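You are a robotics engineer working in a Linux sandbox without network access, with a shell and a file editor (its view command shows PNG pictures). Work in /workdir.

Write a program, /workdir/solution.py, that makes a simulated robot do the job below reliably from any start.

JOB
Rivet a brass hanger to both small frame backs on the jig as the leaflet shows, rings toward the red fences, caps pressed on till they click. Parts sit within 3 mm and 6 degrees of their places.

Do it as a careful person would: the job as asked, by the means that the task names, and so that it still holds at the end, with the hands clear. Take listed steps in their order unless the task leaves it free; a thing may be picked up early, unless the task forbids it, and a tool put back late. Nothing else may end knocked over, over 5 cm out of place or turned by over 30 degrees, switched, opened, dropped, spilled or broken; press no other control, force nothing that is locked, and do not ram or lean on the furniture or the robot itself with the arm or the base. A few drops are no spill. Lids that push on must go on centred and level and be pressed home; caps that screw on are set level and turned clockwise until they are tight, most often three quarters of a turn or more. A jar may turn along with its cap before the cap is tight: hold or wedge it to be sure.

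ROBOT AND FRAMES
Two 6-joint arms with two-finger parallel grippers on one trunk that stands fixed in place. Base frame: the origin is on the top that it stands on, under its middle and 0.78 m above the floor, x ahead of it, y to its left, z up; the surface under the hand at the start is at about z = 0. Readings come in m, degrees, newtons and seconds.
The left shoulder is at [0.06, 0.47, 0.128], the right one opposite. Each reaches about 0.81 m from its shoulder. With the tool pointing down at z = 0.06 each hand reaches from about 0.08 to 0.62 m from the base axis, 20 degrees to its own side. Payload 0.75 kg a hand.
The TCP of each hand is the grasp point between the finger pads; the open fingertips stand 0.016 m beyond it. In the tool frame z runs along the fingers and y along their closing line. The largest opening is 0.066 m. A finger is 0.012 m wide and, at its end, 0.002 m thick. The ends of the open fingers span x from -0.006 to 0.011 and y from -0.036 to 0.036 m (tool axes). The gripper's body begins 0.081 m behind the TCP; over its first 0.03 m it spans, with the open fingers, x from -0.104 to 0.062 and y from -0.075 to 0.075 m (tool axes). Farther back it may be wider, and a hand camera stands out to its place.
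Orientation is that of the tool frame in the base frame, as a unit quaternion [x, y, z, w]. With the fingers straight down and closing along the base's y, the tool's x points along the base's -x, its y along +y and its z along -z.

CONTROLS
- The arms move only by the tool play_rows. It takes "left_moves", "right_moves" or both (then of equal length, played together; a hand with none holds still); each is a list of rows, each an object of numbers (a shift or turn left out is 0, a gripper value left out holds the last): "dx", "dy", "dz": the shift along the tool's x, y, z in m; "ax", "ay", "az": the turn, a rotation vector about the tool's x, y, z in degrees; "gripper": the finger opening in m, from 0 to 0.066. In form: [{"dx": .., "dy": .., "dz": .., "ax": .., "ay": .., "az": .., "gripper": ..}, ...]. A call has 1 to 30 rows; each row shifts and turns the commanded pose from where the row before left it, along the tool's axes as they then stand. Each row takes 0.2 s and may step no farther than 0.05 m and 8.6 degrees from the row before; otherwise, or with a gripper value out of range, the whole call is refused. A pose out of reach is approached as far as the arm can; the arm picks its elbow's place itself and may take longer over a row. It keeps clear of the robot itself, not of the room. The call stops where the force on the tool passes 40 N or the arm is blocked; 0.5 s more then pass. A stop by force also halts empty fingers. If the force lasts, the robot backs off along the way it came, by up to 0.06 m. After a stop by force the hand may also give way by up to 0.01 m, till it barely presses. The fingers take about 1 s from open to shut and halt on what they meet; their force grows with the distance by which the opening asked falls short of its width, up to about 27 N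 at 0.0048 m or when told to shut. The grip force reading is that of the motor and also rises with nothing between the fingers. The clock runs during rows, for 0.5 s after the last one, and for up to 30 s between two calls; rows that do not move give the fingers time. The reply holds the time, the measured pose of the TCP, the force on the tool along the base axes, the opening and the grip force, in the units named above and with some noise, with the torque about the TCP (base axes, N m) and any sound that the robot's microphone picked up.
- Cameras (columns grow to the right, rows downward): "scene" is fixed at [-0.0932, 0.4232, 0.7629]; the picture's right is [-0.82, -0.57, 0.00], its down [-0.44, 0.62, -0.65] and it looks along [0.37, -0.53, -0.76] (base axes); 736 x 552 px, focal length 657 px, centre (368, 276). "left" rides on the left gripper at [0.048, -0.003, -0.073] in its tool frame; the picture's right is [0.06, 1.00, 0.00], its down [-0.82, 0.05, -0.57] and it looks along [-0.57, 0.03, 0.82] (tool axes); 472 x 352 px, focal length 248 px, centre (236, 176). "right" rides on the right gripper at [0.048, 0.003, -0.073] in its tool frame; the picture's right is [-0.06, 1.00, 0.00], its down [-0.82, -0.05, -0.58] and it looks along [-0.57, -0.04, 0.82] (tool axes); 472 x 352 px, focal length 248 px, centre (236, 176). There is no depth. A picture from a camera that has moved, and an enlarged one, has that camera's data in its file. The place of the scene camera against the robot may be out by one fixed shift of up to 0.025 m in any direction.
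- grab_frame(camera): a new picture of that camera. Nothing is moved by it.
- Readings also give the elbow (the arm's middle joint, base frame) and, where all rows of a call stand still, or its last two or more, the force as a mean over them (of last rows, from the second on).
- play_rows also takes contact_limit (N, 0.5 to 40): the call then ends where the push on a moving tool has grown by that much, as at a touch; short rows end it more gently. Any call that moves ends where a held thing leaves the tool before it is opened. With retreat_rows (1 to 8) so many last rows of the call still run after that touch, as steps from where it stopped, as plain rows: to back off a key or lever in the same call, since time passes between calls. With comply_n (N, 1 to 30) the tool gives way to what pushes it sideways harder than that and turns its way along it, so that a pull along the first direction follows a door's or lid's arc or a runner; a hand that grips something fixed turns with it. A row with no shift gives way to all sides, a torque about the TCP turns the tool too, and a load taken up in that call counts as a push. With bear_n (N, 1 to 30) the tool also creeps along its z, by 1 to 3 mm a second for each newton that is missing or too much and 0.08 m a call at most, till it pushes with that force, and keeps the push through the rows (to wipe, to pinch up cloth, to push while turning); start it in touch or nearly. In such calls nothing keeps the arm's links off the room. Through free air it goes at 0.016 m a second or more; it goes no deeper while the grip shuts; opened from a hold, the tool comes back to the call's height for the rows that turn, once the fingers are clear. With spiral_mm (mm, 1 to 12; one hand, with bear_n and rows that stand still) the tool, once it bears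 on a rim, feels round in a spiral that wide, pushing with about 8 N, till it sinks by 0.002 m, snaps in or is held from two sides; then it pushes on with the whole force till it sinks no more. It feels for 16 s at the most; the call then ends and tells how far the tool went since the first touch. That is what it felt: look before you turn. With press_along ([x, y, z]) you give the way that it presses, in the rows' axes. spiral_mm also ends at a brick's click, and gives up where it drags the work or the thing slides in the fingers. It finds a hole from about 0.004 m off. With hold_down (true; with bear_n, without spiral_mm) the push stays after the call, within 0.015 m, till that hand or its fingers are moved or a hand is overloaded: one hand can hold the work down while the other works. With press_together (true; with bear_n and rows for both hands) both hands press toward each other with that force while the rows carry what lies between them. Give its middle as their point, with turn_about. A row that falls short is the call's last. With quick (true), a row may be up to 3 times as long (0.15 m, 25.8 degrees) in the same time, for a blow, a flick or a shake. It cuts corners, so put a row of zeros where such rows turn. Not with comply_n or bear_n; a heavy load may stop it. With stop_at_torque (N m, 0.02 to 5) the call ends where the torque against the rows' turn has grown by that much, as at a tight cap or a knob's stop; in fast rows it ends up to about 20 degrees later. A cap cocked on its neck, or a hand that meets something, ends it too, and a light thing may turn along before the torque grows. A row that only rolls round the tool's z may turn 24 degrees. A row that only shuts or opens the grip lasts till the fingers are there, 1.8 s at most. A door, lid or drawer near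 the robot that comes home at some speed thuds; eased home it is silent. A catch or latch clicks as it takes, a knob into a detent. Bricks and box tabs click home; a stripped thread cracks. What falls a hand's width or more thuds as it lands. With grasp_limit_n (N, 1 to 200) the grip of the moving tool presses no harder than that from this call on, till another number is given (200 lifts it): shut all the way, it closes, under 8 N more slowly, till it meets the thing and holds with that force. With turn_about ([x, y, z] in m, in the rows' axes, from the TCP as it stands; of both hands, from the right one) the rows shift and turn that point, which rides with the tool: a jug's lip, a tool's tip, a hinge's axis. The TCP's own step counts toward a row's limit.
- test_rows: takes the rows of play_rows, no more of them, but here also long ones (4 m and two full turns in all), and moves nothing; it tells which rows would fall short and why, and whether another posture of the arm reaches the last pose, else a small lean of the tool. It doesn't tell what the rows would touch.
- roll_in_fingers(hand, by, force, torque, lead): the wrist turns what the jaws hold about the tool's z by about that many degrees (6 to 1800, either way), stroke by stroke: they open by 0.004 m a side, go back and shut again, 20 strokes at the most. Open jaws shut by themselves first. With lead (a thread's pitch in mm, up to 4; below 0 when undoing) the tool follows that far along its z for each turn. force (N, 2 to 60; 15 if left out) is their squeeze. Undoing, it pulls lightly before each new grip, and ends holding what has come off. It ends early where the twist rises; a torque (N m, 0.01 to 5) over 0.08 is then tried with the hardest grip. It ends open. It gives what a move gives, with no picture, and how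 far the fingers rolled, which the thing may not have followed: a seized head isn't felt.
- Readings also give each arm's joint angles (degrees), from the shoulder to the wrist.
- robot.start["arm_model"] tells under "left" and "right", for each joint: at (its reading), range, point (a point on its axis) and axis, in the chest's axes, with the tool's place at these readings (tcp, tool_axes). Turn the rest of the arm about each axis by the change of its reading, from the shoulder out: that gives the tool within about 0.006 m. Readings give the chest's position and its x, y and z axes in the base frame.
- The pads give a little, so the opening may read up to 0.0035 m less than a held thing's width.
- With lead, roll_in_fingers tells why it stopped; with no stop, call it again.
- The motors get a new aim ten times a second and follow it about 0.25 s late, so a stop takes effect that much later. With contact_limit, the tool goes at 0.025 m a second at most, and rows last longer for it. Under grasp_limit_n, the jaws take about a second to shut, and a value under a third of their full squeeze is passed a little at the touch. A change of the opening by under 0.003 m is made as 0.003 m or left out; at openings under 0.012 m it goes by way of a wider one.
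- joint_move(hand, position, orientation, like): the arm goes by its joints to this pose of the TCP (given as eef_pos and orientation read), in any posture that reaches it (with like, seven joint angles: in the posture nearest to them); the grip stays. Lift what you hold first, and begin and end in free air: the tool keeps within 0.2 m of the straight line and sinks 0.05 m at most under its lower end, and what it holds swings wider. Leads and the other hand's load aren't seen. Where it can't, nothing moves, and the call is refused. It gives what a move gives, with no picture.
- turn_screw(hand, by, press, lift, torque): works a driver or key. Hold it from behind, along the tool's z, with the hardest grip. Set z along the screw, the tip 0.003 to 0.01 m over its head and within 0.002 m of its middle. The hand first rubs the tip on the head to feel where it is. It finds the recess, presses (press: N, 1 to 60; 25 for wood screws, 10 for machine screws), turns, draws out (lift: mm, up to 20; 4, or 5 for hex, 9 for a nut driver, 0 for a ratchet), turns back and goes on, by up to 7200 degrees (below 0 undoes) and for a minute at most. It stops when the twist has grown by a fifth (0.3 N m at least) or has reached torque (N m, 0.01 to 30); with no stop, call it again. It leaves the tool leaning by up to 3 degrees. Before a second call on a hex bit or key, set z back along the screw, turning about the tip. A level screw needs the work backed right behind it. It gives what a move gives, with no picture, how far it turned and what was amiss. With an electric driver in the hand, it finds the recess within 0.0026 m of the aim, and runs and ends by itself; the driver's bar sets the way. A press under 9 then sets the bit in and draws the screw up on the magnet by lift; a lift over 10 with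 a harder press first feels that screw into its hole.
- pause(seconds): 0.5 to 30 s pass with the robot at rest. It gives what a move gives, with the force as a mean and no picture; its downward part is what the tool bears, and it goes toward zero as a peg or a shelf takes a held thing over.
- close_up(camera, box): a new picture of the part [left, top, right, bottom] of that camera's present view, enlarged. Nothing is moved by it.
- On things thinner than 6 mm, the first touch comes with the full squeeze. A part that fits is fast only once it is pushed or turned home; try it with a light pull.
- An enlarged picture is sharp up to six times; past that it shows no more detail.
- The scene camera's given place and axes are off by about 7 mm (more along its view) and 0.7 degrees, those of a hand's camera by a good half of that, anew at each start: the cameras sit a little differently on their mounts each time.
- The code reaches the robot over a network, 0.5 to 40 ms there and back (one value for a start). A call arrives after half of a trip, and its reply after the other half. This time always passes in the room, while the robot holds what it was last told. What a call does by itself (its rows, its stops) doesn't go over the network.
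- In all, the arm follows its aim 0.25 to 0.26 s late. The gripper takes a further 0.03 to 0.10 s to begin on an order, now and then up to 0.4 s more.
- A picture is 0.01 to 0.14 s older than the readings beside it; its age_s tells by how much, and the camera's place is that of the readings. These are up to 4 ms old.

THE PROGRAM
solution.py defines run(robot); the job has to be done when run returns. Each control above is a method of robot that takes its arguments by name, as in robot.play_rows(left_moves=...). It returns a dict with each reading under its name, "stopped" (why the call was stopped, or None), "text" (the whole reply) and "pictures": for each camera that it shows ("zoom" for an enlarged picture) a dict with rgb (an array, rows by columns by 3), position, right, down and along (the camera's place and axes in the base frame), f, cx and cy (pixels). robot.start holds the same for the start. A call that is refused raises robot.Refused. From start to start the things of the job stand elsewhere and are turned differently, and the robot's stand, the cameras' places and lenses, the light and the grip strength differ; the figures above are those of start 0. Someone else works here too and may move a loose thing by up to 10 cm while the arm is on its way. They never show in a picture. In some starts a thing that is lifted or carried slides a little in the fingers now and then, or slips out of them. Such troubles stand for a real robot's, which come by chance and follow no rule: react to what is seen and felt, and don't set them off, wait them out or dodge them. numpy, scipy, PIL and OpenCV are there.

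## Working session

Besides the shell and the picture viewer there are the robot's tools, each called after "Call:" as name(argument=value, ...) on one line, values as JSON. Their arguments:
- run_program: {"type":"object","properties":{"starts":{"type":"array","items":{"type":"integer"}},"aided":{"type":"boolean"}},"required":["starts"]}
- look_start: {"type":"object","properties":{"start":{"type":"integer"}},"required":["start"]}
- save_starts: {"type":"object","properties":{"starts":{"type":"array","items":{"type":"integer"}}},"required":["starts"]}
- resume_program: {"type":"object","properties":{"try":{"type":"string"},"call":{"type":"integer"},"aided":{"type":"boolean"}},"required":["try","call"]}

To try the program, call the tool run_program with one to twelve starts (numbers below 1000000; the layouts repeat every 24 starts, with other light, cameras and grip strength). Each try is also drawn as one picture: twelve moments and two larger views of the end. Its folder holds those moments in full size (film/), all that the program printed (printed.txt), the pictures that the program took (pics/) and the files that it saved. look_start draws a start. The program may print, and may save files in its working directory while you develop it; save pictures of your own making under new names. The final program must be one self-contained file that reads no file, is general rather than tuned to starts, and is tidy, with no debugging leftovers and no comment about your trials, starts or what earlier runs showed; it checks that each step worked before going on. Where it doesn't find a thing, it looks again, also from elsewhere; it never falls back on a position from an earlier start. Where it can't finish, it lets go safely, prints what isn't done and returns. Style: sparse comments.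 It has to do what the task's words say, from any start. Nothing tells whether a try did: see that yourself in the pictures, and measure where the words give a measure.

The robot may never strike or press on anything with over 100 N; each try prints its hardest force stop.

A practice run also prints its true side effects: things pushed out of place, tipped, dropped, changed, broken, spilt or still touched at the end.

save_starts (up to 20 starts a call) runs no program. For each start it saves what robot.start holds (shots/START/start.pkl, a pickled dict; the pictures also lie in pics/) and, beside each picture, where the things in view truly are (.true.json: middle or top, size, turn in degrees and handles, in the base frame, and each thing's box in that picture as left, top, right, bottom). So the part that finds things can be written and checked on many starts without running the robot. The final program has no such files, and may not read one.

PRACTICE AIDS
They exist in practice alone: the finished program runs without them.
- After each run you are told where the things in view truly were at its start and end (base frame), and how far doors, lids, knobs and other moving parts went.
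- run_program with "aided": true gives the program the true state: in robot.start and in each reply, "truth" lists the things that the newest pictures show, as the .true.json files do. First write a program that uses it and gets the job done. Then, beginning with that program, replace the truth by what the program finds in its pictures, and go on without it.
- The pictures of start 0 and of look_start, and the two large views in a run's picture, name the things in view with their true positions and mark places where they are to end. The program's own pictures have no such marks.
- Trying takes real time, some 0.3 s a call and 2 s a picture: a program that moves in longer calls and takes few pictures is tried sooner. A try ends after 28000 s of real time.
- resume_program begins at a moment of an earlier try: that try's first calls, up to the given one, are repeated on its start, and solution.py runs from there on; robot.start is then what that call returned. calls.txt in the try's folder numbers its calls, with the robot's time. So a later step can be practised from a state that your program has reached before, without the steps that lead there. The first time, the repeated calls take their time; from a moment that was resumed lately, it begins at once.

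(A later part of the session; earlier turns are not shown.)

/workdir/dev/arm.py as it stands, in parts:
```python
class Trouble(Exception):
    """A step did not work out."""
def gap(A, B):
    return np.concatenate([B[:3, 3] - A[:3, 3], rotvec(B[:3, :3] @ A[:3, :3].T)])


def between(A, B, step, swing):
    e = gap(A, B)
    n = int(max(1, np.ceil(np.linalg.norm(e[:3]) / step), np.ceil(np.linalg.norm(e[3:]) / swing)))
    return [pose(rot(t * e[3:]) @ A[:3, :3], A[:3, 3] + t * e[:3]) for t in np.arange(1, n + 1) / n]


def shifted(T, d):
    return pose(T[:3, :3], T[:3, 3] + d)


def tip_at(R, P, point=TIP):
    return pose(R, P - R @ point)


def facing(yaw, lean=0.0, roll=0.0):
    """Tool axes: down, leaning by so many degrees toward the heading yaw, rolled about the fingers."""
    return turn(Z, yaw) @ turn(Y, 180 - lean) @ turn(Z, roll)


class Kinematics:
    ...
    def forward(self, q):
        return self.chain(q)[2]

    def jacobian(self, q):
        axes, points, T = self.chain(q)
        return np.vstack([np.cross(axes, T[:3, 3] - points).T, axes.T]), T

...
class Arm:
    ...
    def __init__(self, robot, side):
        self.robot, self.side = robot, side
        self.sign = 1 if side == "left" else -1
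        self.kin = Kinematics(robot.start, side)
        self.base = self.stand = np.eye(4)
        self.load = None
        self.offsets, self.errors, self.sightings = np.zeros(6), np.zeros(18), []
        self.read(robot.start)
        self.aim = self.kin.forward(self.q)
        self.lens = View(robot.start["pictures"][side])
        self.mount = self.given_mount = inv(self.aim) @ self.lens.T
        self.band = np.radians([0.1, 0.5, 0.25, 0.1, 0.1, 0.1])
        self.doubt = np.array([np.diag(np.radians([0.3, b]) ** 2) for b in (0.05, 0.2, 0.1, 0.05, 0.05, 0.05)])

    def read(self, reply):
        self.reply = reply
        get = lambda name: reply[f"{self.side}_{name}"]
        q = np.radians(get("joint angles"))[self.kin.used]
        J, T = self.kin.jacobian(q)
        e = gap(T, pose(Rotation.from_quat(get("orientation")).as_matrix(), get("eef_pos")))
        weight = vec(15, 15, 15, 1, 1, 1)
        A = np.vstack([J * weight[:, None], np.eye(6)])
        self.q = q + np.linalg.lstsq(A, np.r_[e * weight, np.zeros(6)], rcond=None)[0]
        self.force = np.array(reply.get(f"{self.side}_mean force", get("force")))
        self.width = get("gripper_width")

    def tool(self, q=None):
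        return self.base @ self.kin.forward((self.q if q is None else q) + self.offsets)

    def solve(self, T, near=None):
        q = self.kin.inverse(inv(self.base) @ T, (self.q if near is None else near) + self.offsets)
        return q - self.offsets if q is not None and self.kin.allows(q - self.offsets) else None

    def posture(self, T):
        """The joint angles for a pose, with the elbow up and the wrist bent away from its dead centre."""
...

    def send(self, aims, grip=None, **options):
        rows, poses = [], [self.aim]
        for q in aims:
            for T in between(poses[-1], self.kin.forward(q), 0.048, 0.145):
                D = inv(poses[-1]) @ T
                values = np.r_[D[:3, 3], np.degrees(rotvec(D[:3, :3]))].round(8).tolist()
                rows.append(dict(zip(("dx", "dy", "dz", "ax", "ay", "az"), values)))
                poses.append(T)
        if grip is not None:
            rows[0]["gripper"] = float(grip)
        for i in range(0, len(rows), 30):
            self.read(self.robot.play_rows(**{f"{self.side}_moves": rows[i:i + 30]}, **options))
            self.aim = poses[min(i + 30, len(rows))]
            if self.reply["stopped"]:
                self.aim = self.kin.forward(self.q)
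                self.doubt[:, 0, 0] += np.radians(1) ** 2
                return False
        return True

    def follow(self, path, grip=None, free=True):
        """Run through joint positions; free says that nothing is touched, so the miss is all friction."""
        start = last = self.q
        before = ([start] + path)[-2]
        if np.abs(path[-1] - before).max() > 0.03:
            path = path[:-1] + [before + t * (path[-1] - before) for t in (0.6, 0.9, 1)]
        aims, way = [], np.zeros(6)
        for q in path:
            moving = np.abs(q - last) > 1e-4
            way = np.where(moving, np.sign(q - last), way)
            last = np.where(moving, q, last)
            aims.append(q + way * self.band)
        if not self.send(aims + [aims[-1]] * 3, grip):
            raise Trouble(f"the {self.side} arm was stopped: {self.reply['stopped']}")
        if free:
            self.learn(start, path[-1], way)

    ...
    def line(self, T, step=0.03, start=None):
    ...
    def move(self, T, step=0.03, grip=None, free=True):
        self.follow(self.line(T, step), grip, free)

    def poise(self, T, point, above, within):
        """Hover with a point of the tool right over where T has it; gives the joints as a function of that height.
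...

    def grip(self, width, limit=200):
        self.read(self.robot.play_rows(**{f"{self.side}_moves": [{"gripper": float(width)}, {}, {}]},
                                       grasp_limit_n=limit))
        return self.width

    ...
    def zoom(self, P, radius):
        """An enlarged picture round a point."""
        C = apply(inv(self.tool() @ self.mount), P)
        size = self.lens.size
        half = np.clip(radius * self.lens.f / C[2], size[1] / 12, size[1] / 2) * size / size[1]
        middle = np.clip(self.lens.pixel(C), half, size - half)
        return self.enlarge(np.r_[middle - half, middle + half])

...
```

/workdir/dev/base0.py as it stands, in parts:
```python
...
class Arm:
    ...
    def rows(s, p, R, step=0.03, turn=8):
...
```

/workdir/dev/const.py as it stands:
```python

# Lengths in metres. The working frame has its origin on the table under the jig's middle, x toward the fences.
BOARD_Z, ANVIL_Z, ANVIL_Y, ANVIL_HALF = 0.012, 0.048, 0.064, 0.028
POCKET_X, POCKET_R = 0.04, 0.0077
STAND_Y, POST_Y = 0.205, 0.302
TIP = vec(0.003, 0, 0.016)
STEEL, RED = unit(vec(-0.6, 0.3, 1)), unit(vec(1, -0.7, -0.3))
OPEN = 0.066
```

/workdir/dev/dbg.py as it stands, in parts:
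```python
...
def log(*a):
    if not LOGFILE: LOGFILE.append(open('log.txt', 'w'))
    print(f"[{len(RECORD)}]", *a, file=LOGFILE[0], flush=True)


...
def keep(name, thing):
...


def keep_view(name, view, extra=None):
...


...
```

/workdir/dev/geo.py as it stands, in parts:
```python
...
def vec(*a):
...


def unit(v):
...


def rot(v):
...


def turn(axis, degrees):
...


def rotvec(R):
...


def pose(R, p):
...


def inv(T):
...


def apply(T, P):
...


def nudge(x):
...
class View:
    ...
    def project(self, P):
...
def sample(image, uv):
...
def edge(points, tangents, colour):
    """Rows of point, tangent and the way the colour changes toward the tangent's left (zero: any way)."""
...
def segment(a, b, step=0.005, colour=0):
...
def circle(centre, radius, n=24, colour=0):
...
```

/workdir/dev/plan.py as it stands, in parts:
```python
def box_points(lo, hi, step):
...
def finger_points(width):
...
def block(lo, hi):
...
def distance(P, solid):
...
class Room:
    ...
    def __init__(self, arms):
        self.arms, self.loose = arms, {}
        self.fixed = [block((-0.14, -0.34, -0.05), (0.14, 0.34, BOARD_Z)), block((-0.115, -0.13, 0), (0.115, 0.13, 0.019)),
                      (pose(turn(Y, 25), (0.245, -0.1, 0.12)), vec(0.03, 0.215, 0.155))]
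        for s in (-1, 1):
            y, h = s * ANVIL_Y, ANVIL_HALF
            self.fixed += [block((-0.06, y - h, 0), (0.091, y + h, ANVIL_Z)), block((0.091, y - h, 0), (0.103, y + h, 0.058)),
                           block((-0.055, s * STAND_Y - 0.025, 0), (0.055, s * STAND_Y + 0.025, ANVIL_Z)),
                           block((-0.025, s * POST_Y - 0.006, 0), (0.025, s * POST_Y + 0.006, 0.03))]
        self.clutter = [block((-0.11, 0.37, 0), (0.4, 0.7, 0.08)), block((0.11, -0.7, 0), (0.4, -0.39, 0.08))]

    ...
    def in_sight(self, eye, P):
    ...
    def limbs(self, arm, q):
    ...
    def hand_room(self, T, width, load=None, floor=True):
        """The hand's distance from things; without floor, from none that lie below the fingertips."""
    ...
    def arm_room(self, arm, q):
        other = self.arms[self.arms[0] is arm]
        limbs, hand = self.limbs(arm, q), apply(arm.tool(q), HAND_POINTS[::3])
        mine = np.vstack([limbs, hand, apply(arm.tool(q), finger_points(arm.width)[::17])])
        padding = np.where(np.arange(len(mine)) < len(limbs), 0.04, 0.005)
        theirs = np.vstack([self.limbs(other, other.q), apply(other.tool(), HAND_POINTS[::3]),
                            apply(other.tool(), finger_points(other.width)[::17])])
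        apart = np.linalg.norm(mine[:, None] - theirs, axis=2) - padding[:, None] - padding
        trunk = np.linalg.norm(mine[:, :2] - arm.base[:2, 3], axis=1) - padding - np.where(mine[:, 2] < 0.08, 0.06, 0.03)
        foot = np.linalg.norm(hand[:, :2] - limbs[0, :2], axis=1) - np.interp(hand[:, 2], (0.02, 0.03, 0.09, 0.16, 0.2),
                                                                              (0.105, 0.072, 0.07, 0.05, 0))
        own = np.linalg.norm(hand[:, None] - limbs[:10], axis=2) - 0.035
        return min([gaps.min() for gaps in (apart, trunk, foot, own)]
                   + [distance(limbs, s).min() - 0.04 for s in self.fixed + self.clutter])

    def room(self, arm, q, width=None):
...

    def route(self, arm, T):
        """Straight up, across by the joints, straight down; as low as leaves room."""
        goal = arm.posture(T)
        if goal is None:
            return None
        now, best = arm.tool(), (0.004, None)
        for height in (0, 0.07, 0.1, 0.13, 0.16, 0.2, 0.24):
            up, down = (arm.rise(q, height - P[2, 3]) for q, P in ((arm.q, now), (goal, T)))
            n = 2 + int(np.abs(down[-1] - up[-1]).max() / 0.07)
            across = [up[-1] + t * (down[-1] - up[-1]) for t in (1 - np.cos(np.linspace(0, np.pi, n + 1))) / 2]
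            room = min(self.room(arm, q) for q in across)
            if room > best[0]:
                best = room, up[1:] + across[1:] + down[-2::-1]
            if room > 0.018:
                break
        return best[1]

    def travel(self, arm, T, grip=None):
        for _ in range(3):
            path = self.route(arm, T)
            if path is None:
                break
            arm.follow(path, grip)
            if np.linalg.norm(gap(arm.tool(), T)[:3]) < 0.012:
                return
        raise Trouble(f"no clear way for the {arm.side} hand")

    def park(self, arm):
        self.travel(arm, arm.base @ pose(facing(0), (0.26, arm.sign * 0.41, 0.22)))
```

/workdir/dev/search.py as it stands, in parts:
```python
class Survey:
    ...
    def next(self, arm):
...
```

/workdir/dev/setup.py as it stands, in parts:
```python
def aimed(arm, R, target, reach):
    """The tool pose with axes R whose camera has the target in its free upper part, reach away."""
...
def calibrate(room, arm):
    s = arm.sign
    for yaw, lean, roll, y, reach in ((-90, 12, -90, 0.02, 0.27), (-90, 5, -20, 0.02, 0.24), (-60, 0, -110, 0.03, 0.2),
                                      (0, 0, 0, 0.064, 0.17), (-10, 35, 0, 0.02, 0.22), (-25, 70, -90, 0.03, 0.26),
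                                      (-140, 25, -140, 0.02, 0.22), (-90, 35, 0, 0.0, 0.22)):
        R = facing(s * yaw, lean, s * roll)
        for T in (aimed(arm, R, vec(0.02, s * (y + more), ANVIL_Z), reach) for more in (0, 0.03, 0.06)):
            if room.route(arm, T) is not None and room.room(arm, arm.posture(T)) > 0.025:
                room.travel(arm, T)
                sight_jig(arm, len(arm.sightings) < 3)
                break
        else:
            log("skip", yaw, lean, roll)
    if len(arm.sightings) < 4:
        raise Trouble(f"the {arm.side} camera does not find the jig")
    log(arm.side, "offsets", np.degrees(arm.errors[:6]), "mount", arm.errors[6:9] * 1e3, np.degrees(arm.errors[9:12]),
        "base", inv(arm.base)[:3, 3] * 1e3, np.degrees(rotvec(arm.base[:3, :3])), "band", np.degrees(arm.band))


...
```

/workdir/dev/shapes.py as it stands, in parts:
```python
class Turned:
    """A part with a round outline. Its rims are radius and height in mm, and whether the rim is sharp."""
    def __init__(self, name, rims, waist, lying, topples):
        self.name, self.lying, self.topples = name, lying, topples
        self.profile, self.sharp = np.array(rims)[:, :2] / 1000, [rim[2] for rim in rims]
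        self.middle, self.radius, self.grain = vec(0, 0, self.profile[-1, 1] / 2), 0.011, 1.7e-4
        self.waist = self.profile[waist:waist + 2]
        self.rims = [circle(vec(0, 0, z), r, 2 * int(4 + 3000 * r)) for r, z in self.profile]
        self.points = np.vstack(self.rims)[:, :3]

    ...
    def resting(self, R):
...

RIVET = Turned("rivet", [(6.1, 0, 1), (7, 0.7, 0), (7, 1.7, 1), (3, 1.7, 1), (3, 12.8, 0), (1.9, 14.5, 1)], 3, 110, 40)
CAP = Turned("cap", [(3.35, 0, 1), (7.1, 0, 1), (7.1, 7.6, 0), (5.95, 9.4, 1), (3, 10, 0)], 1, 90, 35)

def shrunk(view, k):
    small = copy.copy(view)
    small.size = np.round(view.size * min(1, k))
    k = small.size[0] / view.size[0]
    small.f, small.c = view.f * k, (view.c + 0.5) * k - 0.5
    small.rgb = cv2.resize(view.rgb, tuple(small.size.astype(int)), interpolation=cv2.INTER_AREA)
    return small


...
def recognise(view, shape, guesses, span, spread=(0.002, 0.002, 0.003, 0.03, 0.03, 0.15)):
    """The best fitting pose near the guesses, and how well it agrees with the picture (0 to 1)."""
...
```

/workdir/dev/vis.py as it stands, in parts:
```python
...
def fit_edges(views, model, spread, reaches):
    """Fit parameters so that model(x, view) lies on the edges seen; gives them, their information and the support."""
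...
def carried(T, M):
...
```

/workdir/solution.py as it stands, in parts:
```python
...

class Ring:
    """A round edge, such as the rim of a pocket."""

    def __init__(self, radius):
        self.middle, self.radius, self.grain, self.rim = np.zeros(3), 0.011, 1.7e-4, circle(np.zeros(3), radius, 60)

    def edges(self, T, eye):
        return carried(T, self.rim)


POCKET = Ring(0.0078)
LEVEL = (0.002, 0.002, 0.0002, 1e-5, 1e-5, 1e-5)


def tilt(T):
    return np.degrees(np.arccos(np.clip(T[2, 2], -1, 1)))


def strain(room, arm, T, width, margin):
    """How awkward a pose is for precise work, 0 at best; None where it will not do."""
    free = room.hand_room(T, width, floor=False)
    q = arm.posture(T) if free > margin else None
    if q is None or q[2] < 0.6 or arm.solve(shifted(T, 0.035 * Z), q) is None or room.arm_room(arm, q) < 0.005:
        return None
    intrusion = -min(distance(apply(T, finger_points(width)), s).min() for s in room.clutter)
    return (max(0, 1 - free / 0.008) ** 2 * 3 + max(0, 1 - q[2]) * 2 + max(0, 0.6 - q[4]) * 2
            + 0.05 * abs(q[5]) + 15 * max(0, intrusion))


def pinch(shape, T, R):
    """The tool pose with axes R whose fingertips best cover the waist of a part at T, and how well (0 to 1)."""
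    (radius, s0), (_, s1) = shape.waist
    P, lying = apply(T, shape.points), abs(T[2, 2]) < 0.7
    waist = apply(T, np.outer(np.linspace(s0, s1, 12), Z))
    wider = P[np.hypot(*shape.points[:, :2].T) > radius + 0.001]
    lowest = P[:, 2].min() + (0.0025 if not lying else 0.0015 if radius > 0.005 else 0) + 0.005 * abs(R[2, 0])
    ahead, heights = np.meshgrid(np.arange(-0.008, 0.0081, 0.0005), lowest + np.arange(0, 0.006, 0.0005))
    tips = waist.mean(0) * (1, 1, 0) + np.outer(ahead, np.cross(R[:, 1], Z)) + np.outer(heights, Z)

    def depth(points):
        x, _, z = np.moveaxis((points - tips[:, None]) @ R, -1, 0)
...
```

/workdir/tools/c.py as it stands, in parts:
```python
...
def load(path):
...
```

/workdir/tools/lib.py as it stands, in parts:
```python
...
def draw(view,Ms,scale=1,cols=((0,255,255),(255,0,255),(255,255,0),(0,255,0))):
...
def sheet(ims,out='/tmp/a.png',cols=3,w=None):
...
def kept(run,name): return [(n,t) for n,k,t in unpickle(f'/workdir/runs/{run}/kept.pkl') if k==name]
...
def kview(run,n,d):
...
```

View /workdir/runs/018_start0/film.png

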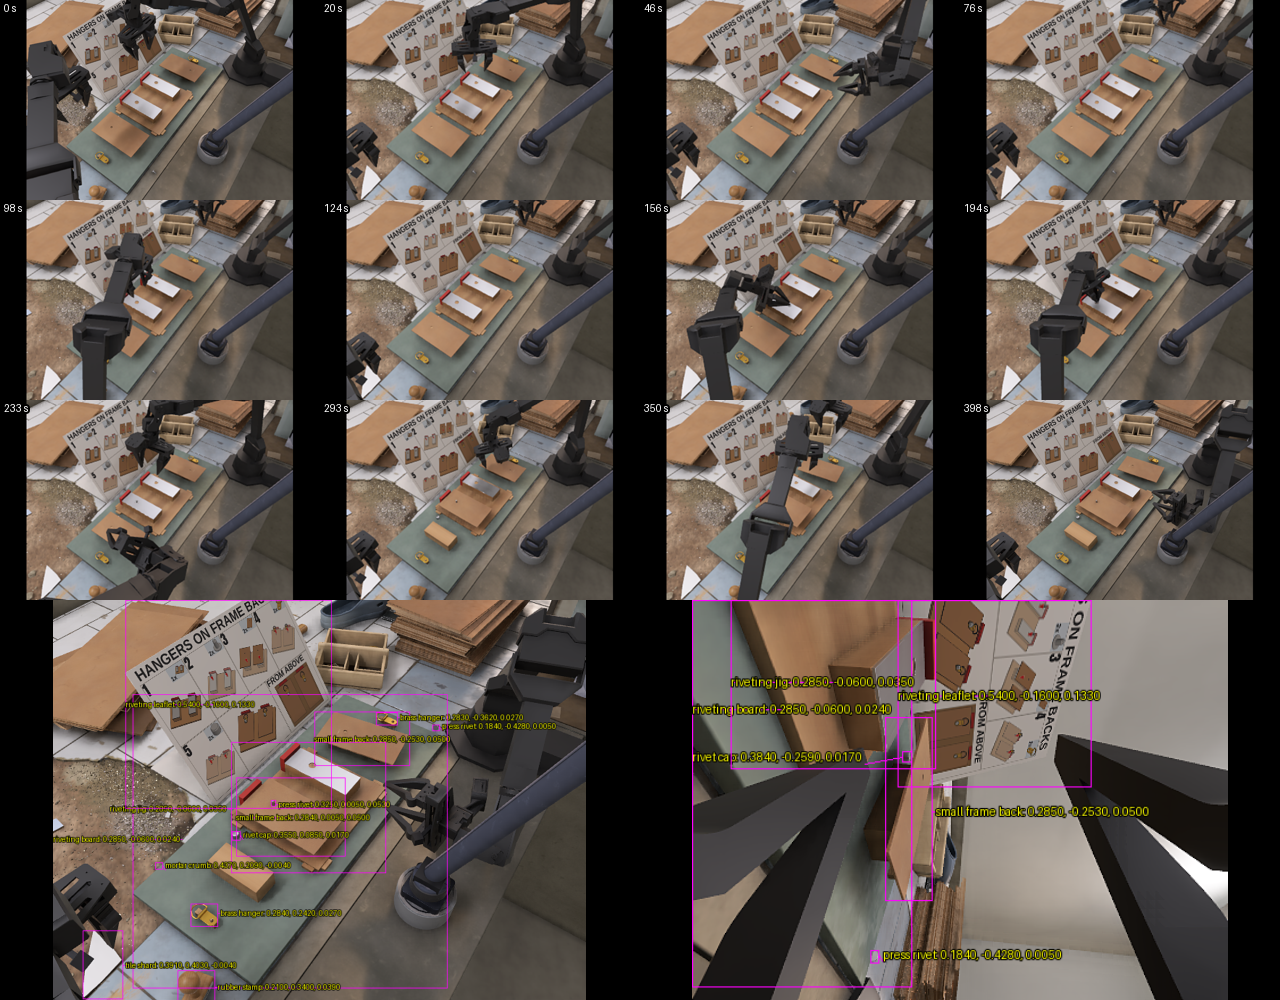

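```bash
cd /workdir; cat > /tmp/h7.py <<'EOF'
import os; os.environ['MODS']='geo const arm vis plan shapes small backs'
exec(open('/workdir/tools/lib.py').read())
ims=[]
K=kept('017_start0','hanger')
for n,(d,e) in [K[i] for i in (0,1,2,3)]:
    v=kview('017_start0',n,d); s=e[0]
    x,y=np.meshgrid(np.arange(-.03,.03,.0000667),np.arange(.02,-.02,-.0000667))
    P=np.stack([x,y+s*POST_Y,0*x+.026],-1)
    im=sample(v.rgb,v.project(P)).astype(np.uint8).copy()
    for k in range(0,900,75): cv2.line(im,(k,0),(k,600),(255,255,255) if k==450 else (90,160,200),1)
    for k in range(0,600,75): cv2.line(im,(0,k),(900,k),(255,255,255) if k==300 else (90,160,200),1)
    ims.append(im); print(e,(v.T[:3,3]-vec(0,s*POST_Y,.026))*1e3)
sheet(ims,cols=2)
EOF
python3 /tmp/h7.py
```

```text
(1, 0, 0) [-33.46   1.18 133.78]
(1, 90, 0) [  2.17 -35.81 136.28]
(1, -90, 0) [ -3.45  35.51 135.55]
(1, 180, 0) [ 35.    -0.04 137.54]
```

View /tmp/a.png

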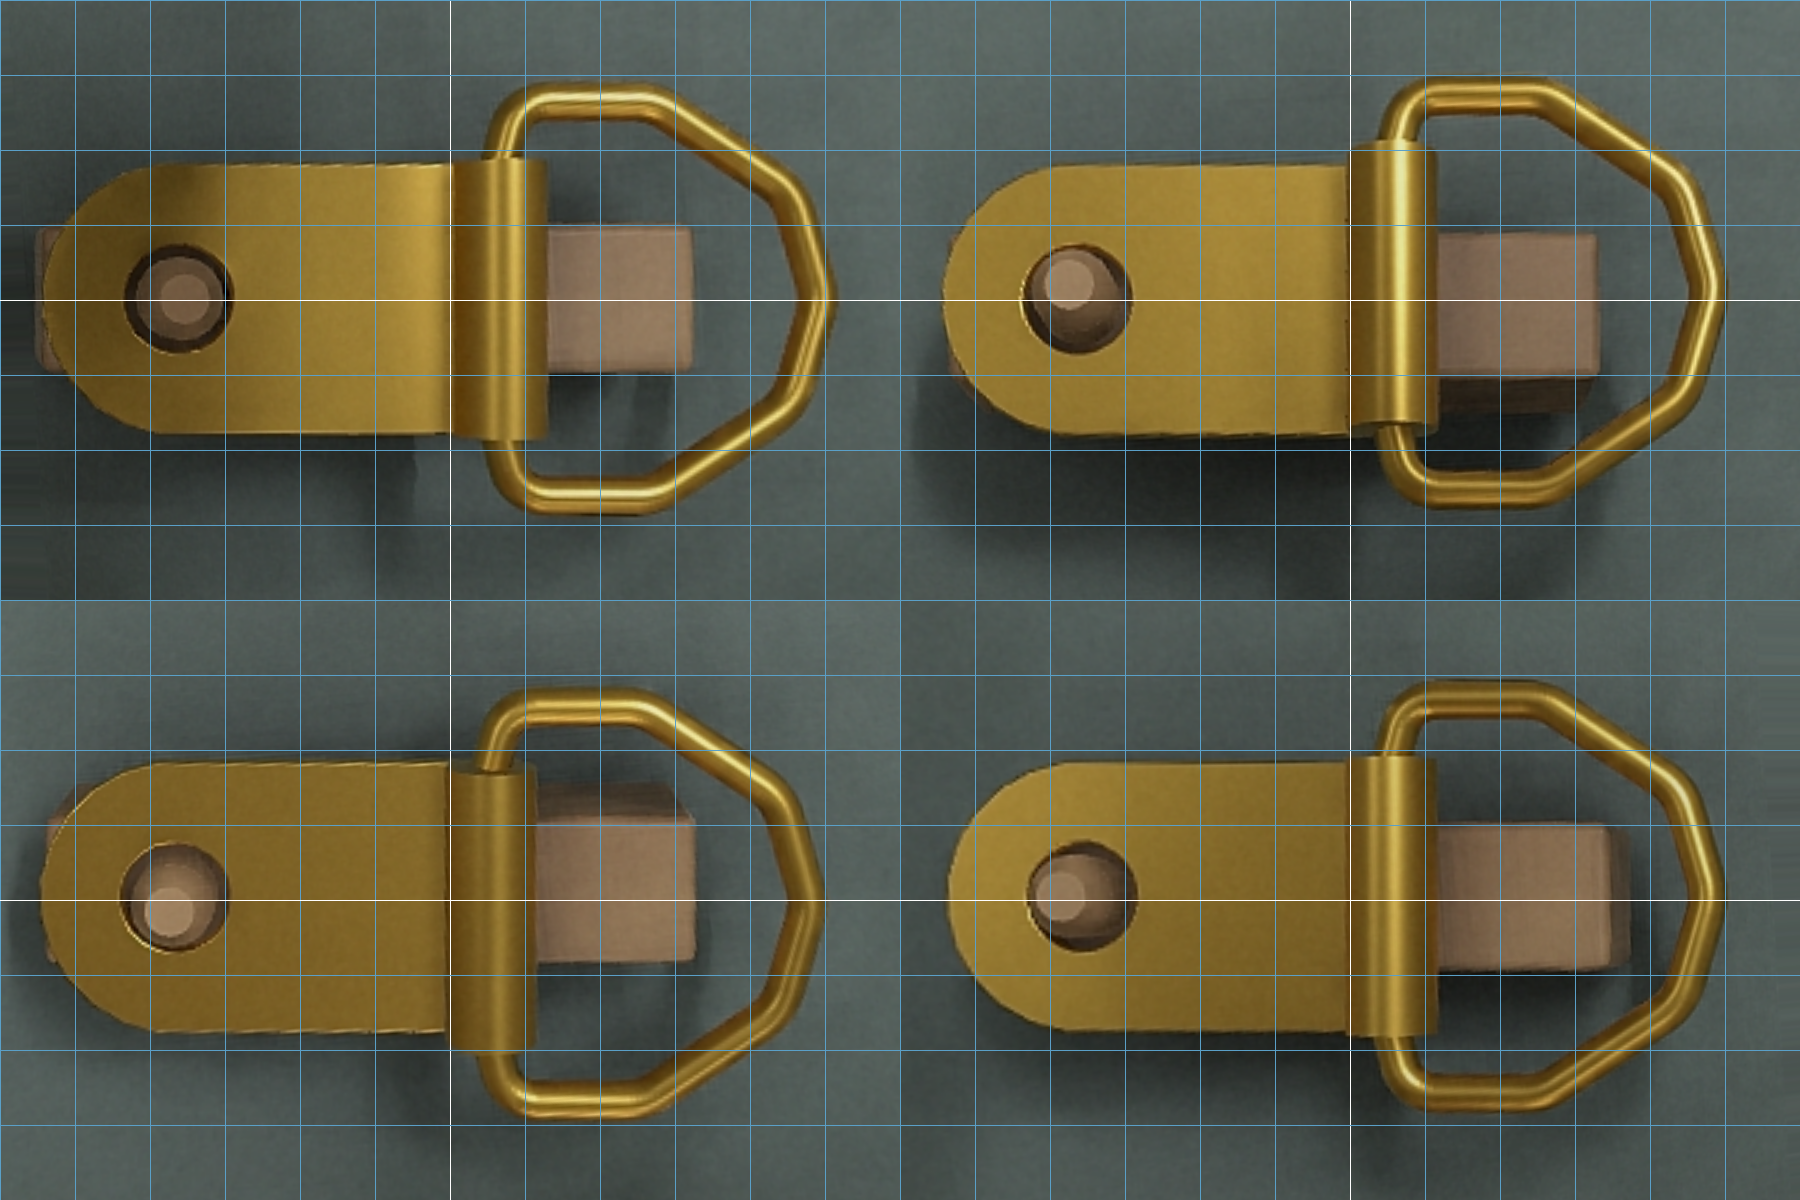

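```bash
cd /workdir; cat > /tmp/h8.py <<'EOF'
import os; os.environ['MODS']='geo const arm vis plan shapes small backs'
exec(open('/workdir/tools/lib.py').read())
def model(p,T,eye):
    t,rh,w,bx,br,rz,wr=p[:7]; ring=p[7:].reshape(-1,2)
    eye=apply(inv(T),eye); top=t*Z
    rim=circle(top,w,40); rows=[circle(top,rh,24),rim[rim[:,0]<0]]
    for s in (-1,1):
        rows.append(segment((0,s*w,t),(0.017,s*w,t),0.00099))
    wires=[(vec(bx,-w,br),vec(bx,w,br),br,12)]
    for s in (-1,1):
        pts=[vec(x,s*y,rz) for x,y in ring]
        wires+=[(a,b,wr,6) for a,b in zip(pts,pts[1:])]
    for a,b,r,n in wires:
        out=unit(np.cross(b-a,eye-a))
        for k in (-1,1):
            rows.append(edge(a+k*r*out+np.linspace(.2,.8,n)[:,None]*(b-a),unit(b-a),0))
    return carried(T,np.vstack(rows))
p0=vec(1.8,3.65,9,21,3,3,1.2, 23.4,13.1, 31.3,13.1, 40.1,7.2, 42,0)*1e-3
for run in ('017_start0','017_start7','017_start2'):
  for side in (1,-1):
    V=[kview(run,n,d) for n,(d,e) in kept(run,'hanger') if e[0]==side]
    T0=pose(np.eye(3),(-.0185,side*POST_Y,0.024))
    def m(x,v):
        i=[k for k,u in enumerate(V) if u is v][0]
        return model(p0+x[:15],shifted(T0@nudge(np.r_[x[15:17],0,0,0,x[17]]),x[18+3*i:21+3*i]),v.T[:3,3])
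    x,H,sup,c=fit_edges(V,m,[5e-4]*15+[1e-3,1e-3,.03]+[2e-4]*(3*len(V)),(8,6,4,3,2))
    print(((p0+x[:15])*1e3).round(2),x[15:17]*1e3,np.degrees(x[17]).round(1),round(sup,2))
sheet([draw(v,[m(x,v)]) for v in V])
EOF
python3 /tmp/h8.py
```

```text
[ 1.48  3.66  8.99 21.04  3.01  3.03  0.93 23.4  13.08 30.49 13.04 39.8   6.77 41.77 -0.07] [0.39 0.08] -0.0 0.81
[ 2.06  3.61  9.   20.46  2.51  3.73  0.75 23.4  13.04 31.07 13.01 39.21  7.51 41.36 -0.17] [ 1.24 -0.22] -0.3 0.73
[ 1.38  3.6   9.   20.05  2.11  3.08  0.72 23.4  13.07 30.58 13.   39.41  6.7  41.43 -0.17] [1.84 0.32] -0.4 0.59
[ 1.96  3.62  8.99 20.94  3.02  3.52  0.85 23.4  13.03 30.74 13.03 39.6   6.64 41.53 -0.13] [ 0.65 -0.09] -0.2 0.77
[ 1.47  3.62  8.97 20.96  2.98  3.15  0.53 23.4  13.06 31.03 13.11 40.02  7.09 42.01 -0.  ] [-0.12 -0.18] -0.1 0.74
[ 1.45  3.65  9.01 21.    3.    3.62  0.73 23.4  13.01 31.11 13.03 39.34  7.51 41.48 -0.14] [ 0.27 -0.23] -0.4 0.83
```

```bash
cd /workdir; python3 - <<'EOF'
s=open('dev/arm.py').read()
old=s[s.index("    def send(self"):s.index("    def follow(self")]
new='''    def rows(self, poses):
        steps = [inv(A) @ B for A, B in zip([self.aim] + poses, poses)]
        values = [np.r_[D[:3, 3], np.degrees(rotvec(D[:3, :3]))].round(8).tolist() for D in steps]
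        return [dict(zip(("dx", "dy", "dz", "ax", "ay", "az"), row)) for row in values]

    def can(self, path):
        """Whether the robot itself would let the arm run through these joint positions."""
        poses = [self.kin.forward(q) for q in path[::-1][::1 + len(path) // 30][::-1]]
        text = self.robot.test_rows(**{f"{self.side}_moves": self.rows(poses)})["text"]
        keep("can", text)
        return "short by" not in text

    def send(self, aims, grip=None, **options):
        """Play joint aims; gives why the arm stopped short, if it did."""
        poses = [self.aim]
        for q in aims:
            poses += between(poses[-1], self.kin.forward(q), 0.048, 0.145)
        for i in range(1, len(poses), 30):
            rows = self.rows(poses[i:i + 30])
            if grip is not None:
                rows[0]["gripper"] = float(grip)
            self.read(self.robot.play_rows(**{f"{self.side}_moves": rows}, **options))
            self.aim = poses[i:i + 30][-1]
            stop = self.reply["stopped"] or "out of reach" * ("out of reach" in self.reply["text"])
            if stop:
                self.aim = self.kin.forward(self.q)
                self.doubt[:, 0, 0] += np.radians(1) ** 2
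                return stop
        return None

'''
s=s.replace(old,new)
s=s.replace('''        if not self.send(aims + [aims[-1]] * 3, grip):
            raise Trouble(f"the {self.side} arm was stopped: {self.reply['stopped']}")
''','''        stop = self.send(aims + [aims[-1]] * 3, grip)
        if stop:
            raise Trouble(f"the {self.side} arm was stopped: {stop}")
''')
s=s.replace('''    def grip(self, width''','''    def press(self, point, force):
        """Bear straight down with a point of the tool: each soft joint is led by its share of the load."""
        J, T = self.kin.jacobian(self.q)
        down = -force * inv(self.base)[:3, 2]
        lead = J.T @ np.r_[down, np.cross(T[:3, :3] @ point, down)] / JOINT_STIFFNESS
        return self.send([self.q + lead] * 4)

    def grip(self, width''')
s=s.replace('''        self.width = get("gripper_width")
''','''        self.width = get("gripper_width")
        self.clicks += "click" in reply["text"]
''')
s=s.replace("        self.load = None\n        self.offsets","        self.load, self.clicks = None, 0\n        self.offsets")
open('dev/arm.py','w').write(s)

s=open('dev/const.py').read()
s=s.replace("OPEN = 0.066\n","OPEN = 0.066\nJOINT_STIFFNESS = vec(43, 265, 227, 10.4, 37, 10.4)\n")
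open('dev/const.py','w').write(s)

s=open('dev/plan.py').read()
s=s.replace('''        foot = np.linalg.norm(hand[:, :2] - limbs[0, :2], axis=1) - np.interp(hand[:, 2], (0.02, 0.03, 0.09, 0.16, 0.2),
                                                                              (0.105, 0.072, 0.07, 0.05, 0))''','''        foot = np.linalg.norm(hand[:, :2] - limbs[0, :2], axis=1) - np.interp(hand[:, 2], (0.02, 0.03, 0.17, 0.22),
                                                                              (0.105, 0.075, 0.075, 0))''')
s=s.replace('''    def route(self, arm, T):
        """Straight up, across by the joints, straight down; as low as leaves room."""''','''    def route(self, arm, T, *onward):
        """Straight up, across by the joints, straight down; as low as leaves room, and open to the poses onward."""''')
s=s.replace('''        now, best = arm.tool(), (0.004, None)
''','''        now, ways = arm.tool(), []
        onward = [arm.solve(P, goal) for P in onward]
        if any(q is None for q in onward):
            return None
''')
s=s.replace('''            if room > best[0]:
                best = room, up[1:] + across[1:] + down[-2::-1]
            if room > 0.018:
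                break
        return best[1]
''','''            path = up[1:] + across[1:] + down[-2::-1]
            if room > 0.018 and arm.can(path + onward):
                return path
            if 0.004 < room <= 0.018:
                ways.append((room, path))
        return next((path for _, path in sorted(ways, key=lambda w: -w[0]) if arm.can(path + onward)), None)
''')
old=s[s.index("    def travel("):s.index("    def park(")]
new='''    def reach(self, arm, T, *onward, grip=None):
        """Go to a pose if there is a way."""
        for _ in range(3):
            path = self.route(arm, T, *onward)
            if path is None:
                break
            arm.follow(path, grip)
            if np.linalg.norm(gap(arm.tool(), T)[:3]) < 0.012:
                return True
        return False

    def travel(self, arm, T, grip=None):
        if not self.reach(arm, T, grip=grip):
            raise Trouble(f"no clear way for the {arm.side} hand")

'''
s=s.replace(old,new)
s=s.replace("block((-0.025, s * POST_Y - 0.006, 0), (0.025, s * POST_Y + 0.006, 0.03))]","block((-0.027, s * POST_Y - 0.005, 0), (0.017, s * POST_Y + 0.005, POST_Z))]")
s=s.replace("        self.clutter = [","        self.fixed.append((pose(turn(Z, 15), (-0.075, 0.4, 0.039)), vec(0.031, 0.016, 0.039)))\n        self.clutter = [")
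open('dev/plan.py','w').write(s)
s=open('dev/const.py').read()
s=s.replace("STAND_Y, POST_Y = 0.205, 0.302","STAND_Y, POST_Y, POST_Z, PEG_X = 0.205, 0.302, 0.024, -0.018")
open('dev/const.py','w').write(s)
s=open('dev/setup.py').read()
s=s.replace('''            if room.route(arm, T) is not None and room.room(arm, arm.posture(T)) > 0.025:
                room.travel(arm, T)
''','''            if room.visit(arm, T):
''')
open('dev/setup.py','w').write(s)
s=open('dev/plan.py').read()
s=s.replace("    def park(",'''    def visit(self, arm, T):
        """Go to a pose to look from, if there is ample room."""
        q = arm.posture(T)
        return q is not None and self.room(arm, q, OPEN) > 0.022 and self.reach(arm, T, grip=OPEN)

    def park(''')
open('dev/plan.py','w').write(s)
EOF
python3 - <<'EOF'
from PIL import Image
import json
im=Image.open('/workdir/runs/018_start11/pics/000_scene.png') if __import__('os').path.exists('/workdir/runs/018_start11/pics/000_scene.png') else None
import glob
fs=sorted(glob.glob('/workdir/runs/018_start11/pics/*')); print([f.split('/')[-1] for f in fs if f.endswith('png')][:30])
EOF
python3 tools/watch.py 018_start11:44:53
```

```text
['000_left.png', '000_right.png', '000_scene.png', '004_right.png', '005_right.png', '007_right.png', '010_right.png', '014_right.png', '017_right.png', '019_right.png', '025_right.png', '031_right.png', '035_right.png', '039_left.png', '042_left.png', '046_left.png', '049_left.png', '051_left.png', '054_left.png', '057_left.png', '061_zoom.png', '065_zoom.png', '069_zoom.png', '075_zoom.png', '079_zoom.png', '082_zoom.png', '086_zoom.png', '089_zoom.png', '090_zoom.png', '100_zoom.png']
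2
```

```bash
cd /workdir; python3 - <<'EOF'
s=open('dev/plan.py').read()
s=s.replace("pose(turn(Z, 15), (-0.075, 0.4, 0.039))","pose(turn(Z, -75), (-0.075, 0.4, 0.039))")
open('dev/plan.py','w').write(s)

s=open('dev/shapes.py').read()
old=s[s.index("RIVET = Turned("):s.index("def shrunk")]
new='''class Ring:
    """A round edge, such as the rim of a pocket."""

    middle, radius, grain = np.zeros(3), 0.011, 1.7e-4

    def __init__(self, name, radius):
        self.name, self.rim = name, circle(np.zeros(3), radius, int(8000 * radius))

    def edges(self, T, eye):
        return carried(T, self.rim)


class Back:
    """A frame back: the origin is the middle of its underside, x points to the end with the hole."""

    name, middle, radius, grain = "frame back", vec(0, 0, 0.003), 0.1, 5e-4
    half, hole = vec(0.09, 0.05, 0.0015), vec(POCKET_X, 0, 0.003)
    points = box_points(-half, half, 0.012) + 0.0015 * Z

    def edges(self, T, eye):
        eye, corners = apply(inv(T), eye), [self.half * c for c in ((-1, -1, 0), (1, -1, 0), (1, 1, 0), (-1, 1, 0))]
        rows = []
        for a, b in zip(corners, corners[1:] + corners):
            top = 0.003 * Z * (np.cross(b - a, eye - a)[2] > 0)
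            rows.append(segment(a + top, b + top, 0.004))
        return carried(T, np.vstack(rows))


class Hanger:
    """A hanger: the origin is under the middle of its hole, x points to the ring."""

    name, middle, radius, grain = "hanger", vec(0.017, 0, 0.002), 0.026, 2e-4
    points = box_points(vec(-0.009, -0.014, 0), vec(0.043, 0.014, 0.006), 0.007)

    def __init__(self):
        end = circle(0.0015 * Z, 0.009, 48)
        self.tab = np.vstack([circle(0.0015 * Z, 0.00363, 24), end[end[:, 0] < 0]]
                             + [segment((0, y, 0.0015), (0.017, y, 0.0015), 0.0012) for y in (-0.009, 0.009)])
        ring = vec((23.4, -13.1, 3), (31.3, -13.1, 3), (40.1, -7.2, 3), (42, 0, 3)) / 1000
        ring = np.vstack([ring, ring[-2::-1] * (1, -1, 1)])
        self.rods = [(vec(0.021, -0.008, 0.003), vec(0.021, 0.008, 0.003), 0.003)]
        self.rods += [(a, b, 0.00115) for a, b in zip(ring, ring[1:])]

    def edges(self, T, eye):
        eye, rows = apply(inv(T), eye), [self.tab]
        for a, b, radius in self.rods:
            out = radius * unit(np.cross(b - a, eye - a))
            rows += [segment(a + side, b + side, 0.0022) for side in (out, -out)]
        return carried(T, np.vstack(rows))

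    def rests(self):
        return [tip_at(turn(Z, a), np.zeros(3), self.middle * (1, 1, 0)) for a in range(0, 360, 6)]


RIVET = Turned("rivet", [(6.1, 0, 1), (7, 0.7, 0), (7, 1.7, 1), (3, 1.7, 1), (3, 12.8, 0), (1.9, 14.5, 1)], 3, 110, 40)
CAP = Turned("cap", [(3.35, 0, 1), (7.1, 0, 1), (7.1, 7.6, 0), (5.95, 9.4, 1), (3, 10, 0)], 1, 90, 35)
STUB = Turned("rivet's tip", [(3, -7.5, 0), (3, -1.7, 0), (1.9, 0, 1)], 0, 90, 0)
POCKET, HOLE, BACK, HANGER = Ring("pocket", POCKET_R), Ring("hole", 0.0038), Back(), Hanger()


'''
s=s.replace(old,new)
s=s.replace("self.middle, self.radius, self.grain = vec(0, 0, self.profile[-1, 1] / 2), 0.011, 1.7e-4","self.middle, self.radius, self.grain = vec(0, 0, self.profile[[0, -1], 1].mean()), 0.011, 1.7e-4")
open('dev/shapes.py','w').write(s)
s=open('dev/const.py').read()
s=s.replace("POCKET_X, POCKET_R = 0.04, 0.0077","POCKET_X, POCKET_R, BACK_Z, TIP_Z = 0.04, 0.0078, 0.051, 0.0605")
open('dev/const.py','w').write(s)
EOF
cat > dev/small.py <<'EOF'


LEVEL = (0.002, 0.002, 0.0001, 1e-5, 1e-5, 1e-5)
FLAT = (0.003, 0.003, 0.0001, 0.002, 0.002, 0.1)
FREE = (0.003, 0.003, 0.003, 0.1, 0.1, 0.1)


def tilt(T):
    return np.degrees(np.arccos(np.clip(T[2, 2], -1, 1)))


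def lies(T):
    return abs(T[2, 2]) < 0.7


def heading(v):
    return np.degrees(np.arctan2(v[1], v[0]))


def spot(*P):
    return pose(np.eye(3), P)


def watch(arm, shape, T, span, spread=FLAT):
    view = arm.zoom(apply(T, shape.middle), 1.1 * shape.radius + span)
    score, T = recognise(view, shape, [T], span, spread)
    keep_view("watch", view, (shape.name, T, score))
    return score, T


def look_from(room, arm, P, reach, yaws=(-40, -90, 0, 90, -140, 45), leans=(0, 20, 40)):
    for lean, yaw in itertools.product(leans, yaws):
        T = aimed(arm, facing(arm.sign * yaw, lean), P, reach)
        if room.in_sight((T @ arm.mount)[:3, 3], P[None] + 0.002 * Z)[0] and room.visit(arm, T):
            return
    raise Trouble(f"the {arm.side} hand finds no place to look from")


def strain(room, arm, T, width, margin):
    """How awkward a pose is for precise work, 0 at best; None where it will not do."""
    free = room.hand_room(T, width, floor=False)
    q = arm.posture(T) if free > margin else None
    if q is None or q[2] < 0.6 or arm.solve(shifted(T, 0.035 * Z), q) is None or room.arm_room(arm, q) < 0.005:
        return None
    intrusion = -min(distance(apply(T, finger_points(width)), s).min() for s in room.clutter)
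    return (max(0, 1 - free / 0.008) ** 2 * 3 + max(0, 1 - q[2]) * 2 + max(0, q[2] - 2.5) * 5 + max(0, 0.6 - q[4]) * 2
            + 0.05 * abs(q[5]) + 15 * max(0, intrusion))


def endwise(T, R):
    return abs(T[:3, 2] @ R[:, 1]) > 0.7


def girth(shape, T, R):
    """The width of a part at T between fingers with axes R."""
    return 0.018 if shape is HANGER else shape.profile[-1, 1] if endwise(T, R) else 2 * shape.waist[0, 0]


def pinch(shape, T, R):
    """The tool pose with axes R whose fingertips best cover the waist of a part at T, and how well (0 to 1)."""
    if shape is HANGER:
        return tip_at(R, apply(T, (0.011, 0, -0.0025 if T[2, 3] > HANGS else 0))), 1
    (radius, s0), (_, s1) = shape.waist
    P = apply(T, shape.points)
    waist = apply(T, np.outer(np.linspace(s0, s1, 12), Z))
    wider = P[np.hypot(*shape.points[:, :2].T) > radius + 0.001][:0 if endwise(T, R) else None]
    lowest = P[:, 2].min() + (0.0025 if not lies(T) else 0 if len(wider) else 0.0015) + 0.005 * abs(R[2, 0])
    ahead, heights = np.meshgrid(np.arange(-0.008, 0.0081, 0.0005), lowest + np.arange(0, 0.006, 0.0005))
    tips = waist.mean(0) * (1, 1, 0) + np.outer(ahead, np.cross(R[:, 1], Z)) + np.outer(heights, Z)

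    def depth(points):
        x, _, z = np.moveaxis((points - tips[:, None]) @ R, -1, 0)
        return np.minimum(-z, 0.005 - 0.36 * z - np.abs(x))

    cover = np.sqrt(np.clip(depth(waist) / 0.006, 0, 1)).mean(1)
    if len(wider):
        cover *= depth(wider).max(1) < -0.0022
    return tip_at(R, tips[cover.argmax()]), cover.max()


def grasps(room, arm, shape, T):
    """Ways to take a part, with their cost; one that is not upright is taken so that the wrist can right it."""
    if shape is HANGER:
        ways = itertools.product([heading(T[:3, 0])], range(-20, 21, 10))
    elif lies(T):
        ways = itertools.product(heading(T[:3, 2]) + vec(0, 180, -15, 15, 165, 195, 90, -90), range(-45, 46, 5))
    else:
        ways = itertools.product(range(0, 360, 15), (-45, -35, -25, -12, 0, 12, 25, 35, 45))
    for R in itertools.starmap(facing, ways):
        G, cover = pinch(shape, T, R)
        eye = (shifted(G, 0.01 * Z) @ arm.mount)[:3, 3]
        if cover > 0.15 and room.in_sight(eye, apply(T, shape.middle)[None])[0]:
            cost = strain(room, arm, G, girth(shape, T, R) + SPARE, 0.0015)
            if cost is not None:
                slant = np.degrees(np.arccos(np.clip(-R[:, 2] @ T[:3, 2], -1, 1)))
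                yield cost + slant / 30 + max(0, 0.5 - cover) * 4 + 8 * abs(R[:, 1] @ T[:3, 2]), arm, R


def in_hand(arm, shape, H):
    """The pose of the held part in the tool's frame, as it is seen now."""
    view = arm.zoom(apply(arm.tool() @ H, shape.middle), 1.1 * shape.radius + 0.004)
    score, T = recognise(view, shape, [arm.tool() @ H], 0.004, LEVEL)
    keep_view("watch", view, (shape.name, T, score))
    log("in hand", round(score, 2), "width", arm.width, gap(H, inv(arm.tool()) @ T)[:3] * 1e3)
    if arm.width < 0.003:
        raise Trouble(f"the {shape.name} is not in the hand")
    return inv(arm.tool()) @ T if score > 0.25 else H


def pick(room, shape, T, arms):
    """Take a small part; gives the arm and the part's pose in the tool's frame."""
    options = sorted((o for arm in arms for o in grasps(room, arm, shape, T)), key=lambda o: o[0])
    for _, arm, R in options[:12]:
        G, width = pinch(shape, T, R)[0], girth(shape, T, R)
        room.make_way(arm)
        if room.reach(arm, shifted(G, 0.022 * Z), G, grip=width + SPARE):
            break
    else:
        raise Trouble(f"the {shape.name} is out of reach")
    score, seen = watch(arm, shape, T, 0.006)
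    log("pick", arm.side, shape.name, round(tilt(T)), round(heading(-R[:, 0])), round(180 - tilt(pose(R, Z))), "end" * endwise(T, R), "seen", round(score, 2), gap(T, seen)[:3] * 1e3)
    if score < 0.2:
        raise Trouble(f"the {shape.name} is no longer where it was")
    if lies(T) or shape is HANGER:
        R = turn(Z, np.degrees(gap(T, seen)[5])) @ R
    G = pinch(shape, seen, R)[0]
    at = arm.poise(G, TIP, 0.004, 8e-4)
    on_floor = apply(G, TIP)[2] - room.level(apply(G, TIP)) < 0.001 + 0.005 * abs(R[2, 0])
    arm.follow([at(0.002), at(-0.0012 * on_floor)], free=False)
    log("at", gap(G, arm.tool())[:3] * 1e3)
    if abs(arm.grip(0, 15) + 0.001 - width) > 0.002:
        release(arm)
        raise Trouble(f"the fingers missed the {shape.name}")
    H = inv(arm.tool()) @ seen
    across = H[:3, 1 if shape is HANGER else 2]
    wanted = np.sign(across[1]) * Y if shape is HANGER or endwise(T, R) else unit(across * (1, 0, 1))
    waist = 0.011 * X if shape is HANGER else shape.waist[:, 1].mean() * Z
    H = tip_at(rot(np.cross(across, wanted)) @ H[:3, :3], apply(H, waist) * (1, 0, 1), waist)
    H = in_hand(arm, shape, H)
    arm.load = apply(H, shape.points[::3])
    arm.move(shifted(arm.tool(), 0.025 * Z), 0.01)
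    return arm, in_hand(arm, shape, H)


def release(arm):
    arm.grip(min(OPEN, arm.width + SPARE))
    arm.load = None
    arm.move(shifted(arm.tool(), 0.022 * Z), 0.008)


def upright_hold(room, arm, shape, H, P):
    """The tool axes that stand a held part upright at P with the least strain."""
    level = rot(np.cross(H[:3, 2], Z) * np.radians(tilt(H)) / max(1e-9, np.hypot(*H[:2, 2])))
    holds = [H[:3, :3].T] if shape is HANGER else [turn(Z, yaw) @ level for yaw in range(0, 360, 15)]
    options = [(strain(room, arm, tip_at(R, P, H[:3, 3]), arm.width + SPARE, 0.0003), R) for R in holds if R[2, 2] < -0.6]
    return min((o for o in options if o[0] is not None), key=lambda o: o[0], default=(None, None))[1]


def set_aright(room, arm, shape, H, spots):
    """Put a held part down as nearly upright as the wrist allows, or else lying so that the next grip can right it."""
    options, width = [], arm.width + SPARE
    for P, yaw, lean in itertools.product(spots, range(0, 360, 15), range(-60, 61, 10)):
        R = facing(yaw, lean)
        T = pose(R, np.zeros(3)) @ H
        stands = tilt(T) < shape.topples
        if not stands and abs(tilt(T) - shape.lying) > 25:
            continue
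        low = min(apply(T, shape.points)[:, 2].min(), (finger_points(width) @ R[2]).min())
        G = pose(R, P + (0.0008 - low) * Z - apply(T, shape.middle) * (1, 1, 0))
        rest = shifted(shape.resting(np.eye(3) if stands else turn(Z, heading(T[:3, 2])) @ turn(Y, shape.lying)), P)
        cost = strain(room, arm, G, width, 0.0003)
        if cost is not None and not stands:
            again = [strain(room, arm, pinch(shape, rest, facing(heading(T[:3, 2]) + a, b))[0], width, 0.0003)
                     for a, b in ((0, -40), (180, 40))]
            cost += 8 + min([5] + [more for more in again if more is not None])
        if cost is not None:
            options.append((cost + abs(tilt(T) - tilt(rest)) / 15, G, rest))
    for _, G, rest in sorted(options, key=lambda o: o[0])[:12]:
        if room.reach(arm, shifted(G, 0.015 * Z), G):
            break
    else:
        raise Trouble(f"no way to turn the {shape.name} over")
    at = arm.poise(G, TIP, 0.003, 0.001)
    arm.follow([at(0.001), at(0)], free=False)
    log("aright", round(tilt(arm.tool() @ H)), rest[:3, 3], gap(G, arm.tool())[:3] * 1e3)
    release(arm)
    return rest


def set_on(room, arm, shape, H, R, mark, T, depth):
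    """Find a mark near T and lower a held part along its axis, to some depth below it; gives the mark's pose."""
    aside = unit(R[:, 0] * (1, 1, 0)) * (0.017 if shape is HANGER else 0.013)
    room.travel(arm, tip_at(R, T[:3, 3] + 0.018 * Z - aside, H[:3, 3]))
    score, seen = watch(arm, mark, T, 0.004, LEVEL)
    log("target", round(score, 2), gap(T, seen)[:3] * 1e3)
    if score < 0.25:
        raise Trouble(f"the {mark.name} is not to be seen")
    origin, P = in_hand(arm, shape, H)[:3, 3], seen[:3, 3]
    arm.move(tip_at(R, P + 0.009 * Z, origin), 0.01)
    for _ in range(3):
        at = arm.poise(tip_at(R, P, origin), origin, 0.002, 5e-4)
        arm.follow([at(-h) for h in np.linspace(0, depth, 4)], free=False)
        off = apply(arm.tool(), origin) - P
        log("down", off * 1e3, arm.force)
        if np.hypot(*off[:2]) < 0.0012 and off[2] < -0.2 * depth:
            break
    return seen
EOF
sed -i 's/^OPEN = 0.066/OPEN, SPARE = 0.066, 0.011/' dev/const.py
python3 - <<'EOF'
s=open('/workdir/dev/small.py').read()
s=s.replace("-0.0025 if T[2, 3] > HANGS else 0))), 1","-0.0025 * (abs(T[2, 3] - POST_Z) < 0.003)))), 1")
open('/workdir/dev/small.py','w').write(s)
s=open('/workdir/dev/plan.py').read()
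old=s[s.index("    def park("):]
new='''    def park(self, arm):
        T = arm.base @ pose(facing(0), (0.26, arm.sign * 0.41, 0.22))
        if np.linalg.norm(gap(arm.tool(), T)[:3]) > 0.02:
            self.travel(arm, T)

    def make_way(self, arm):
        self.park(self.arms[self.arms[0] is arm])
'''
s=s.replace(old,new)
open('/workdir/dev/plan.py','w').write(s)
EOF
```

```text
(no output)
```

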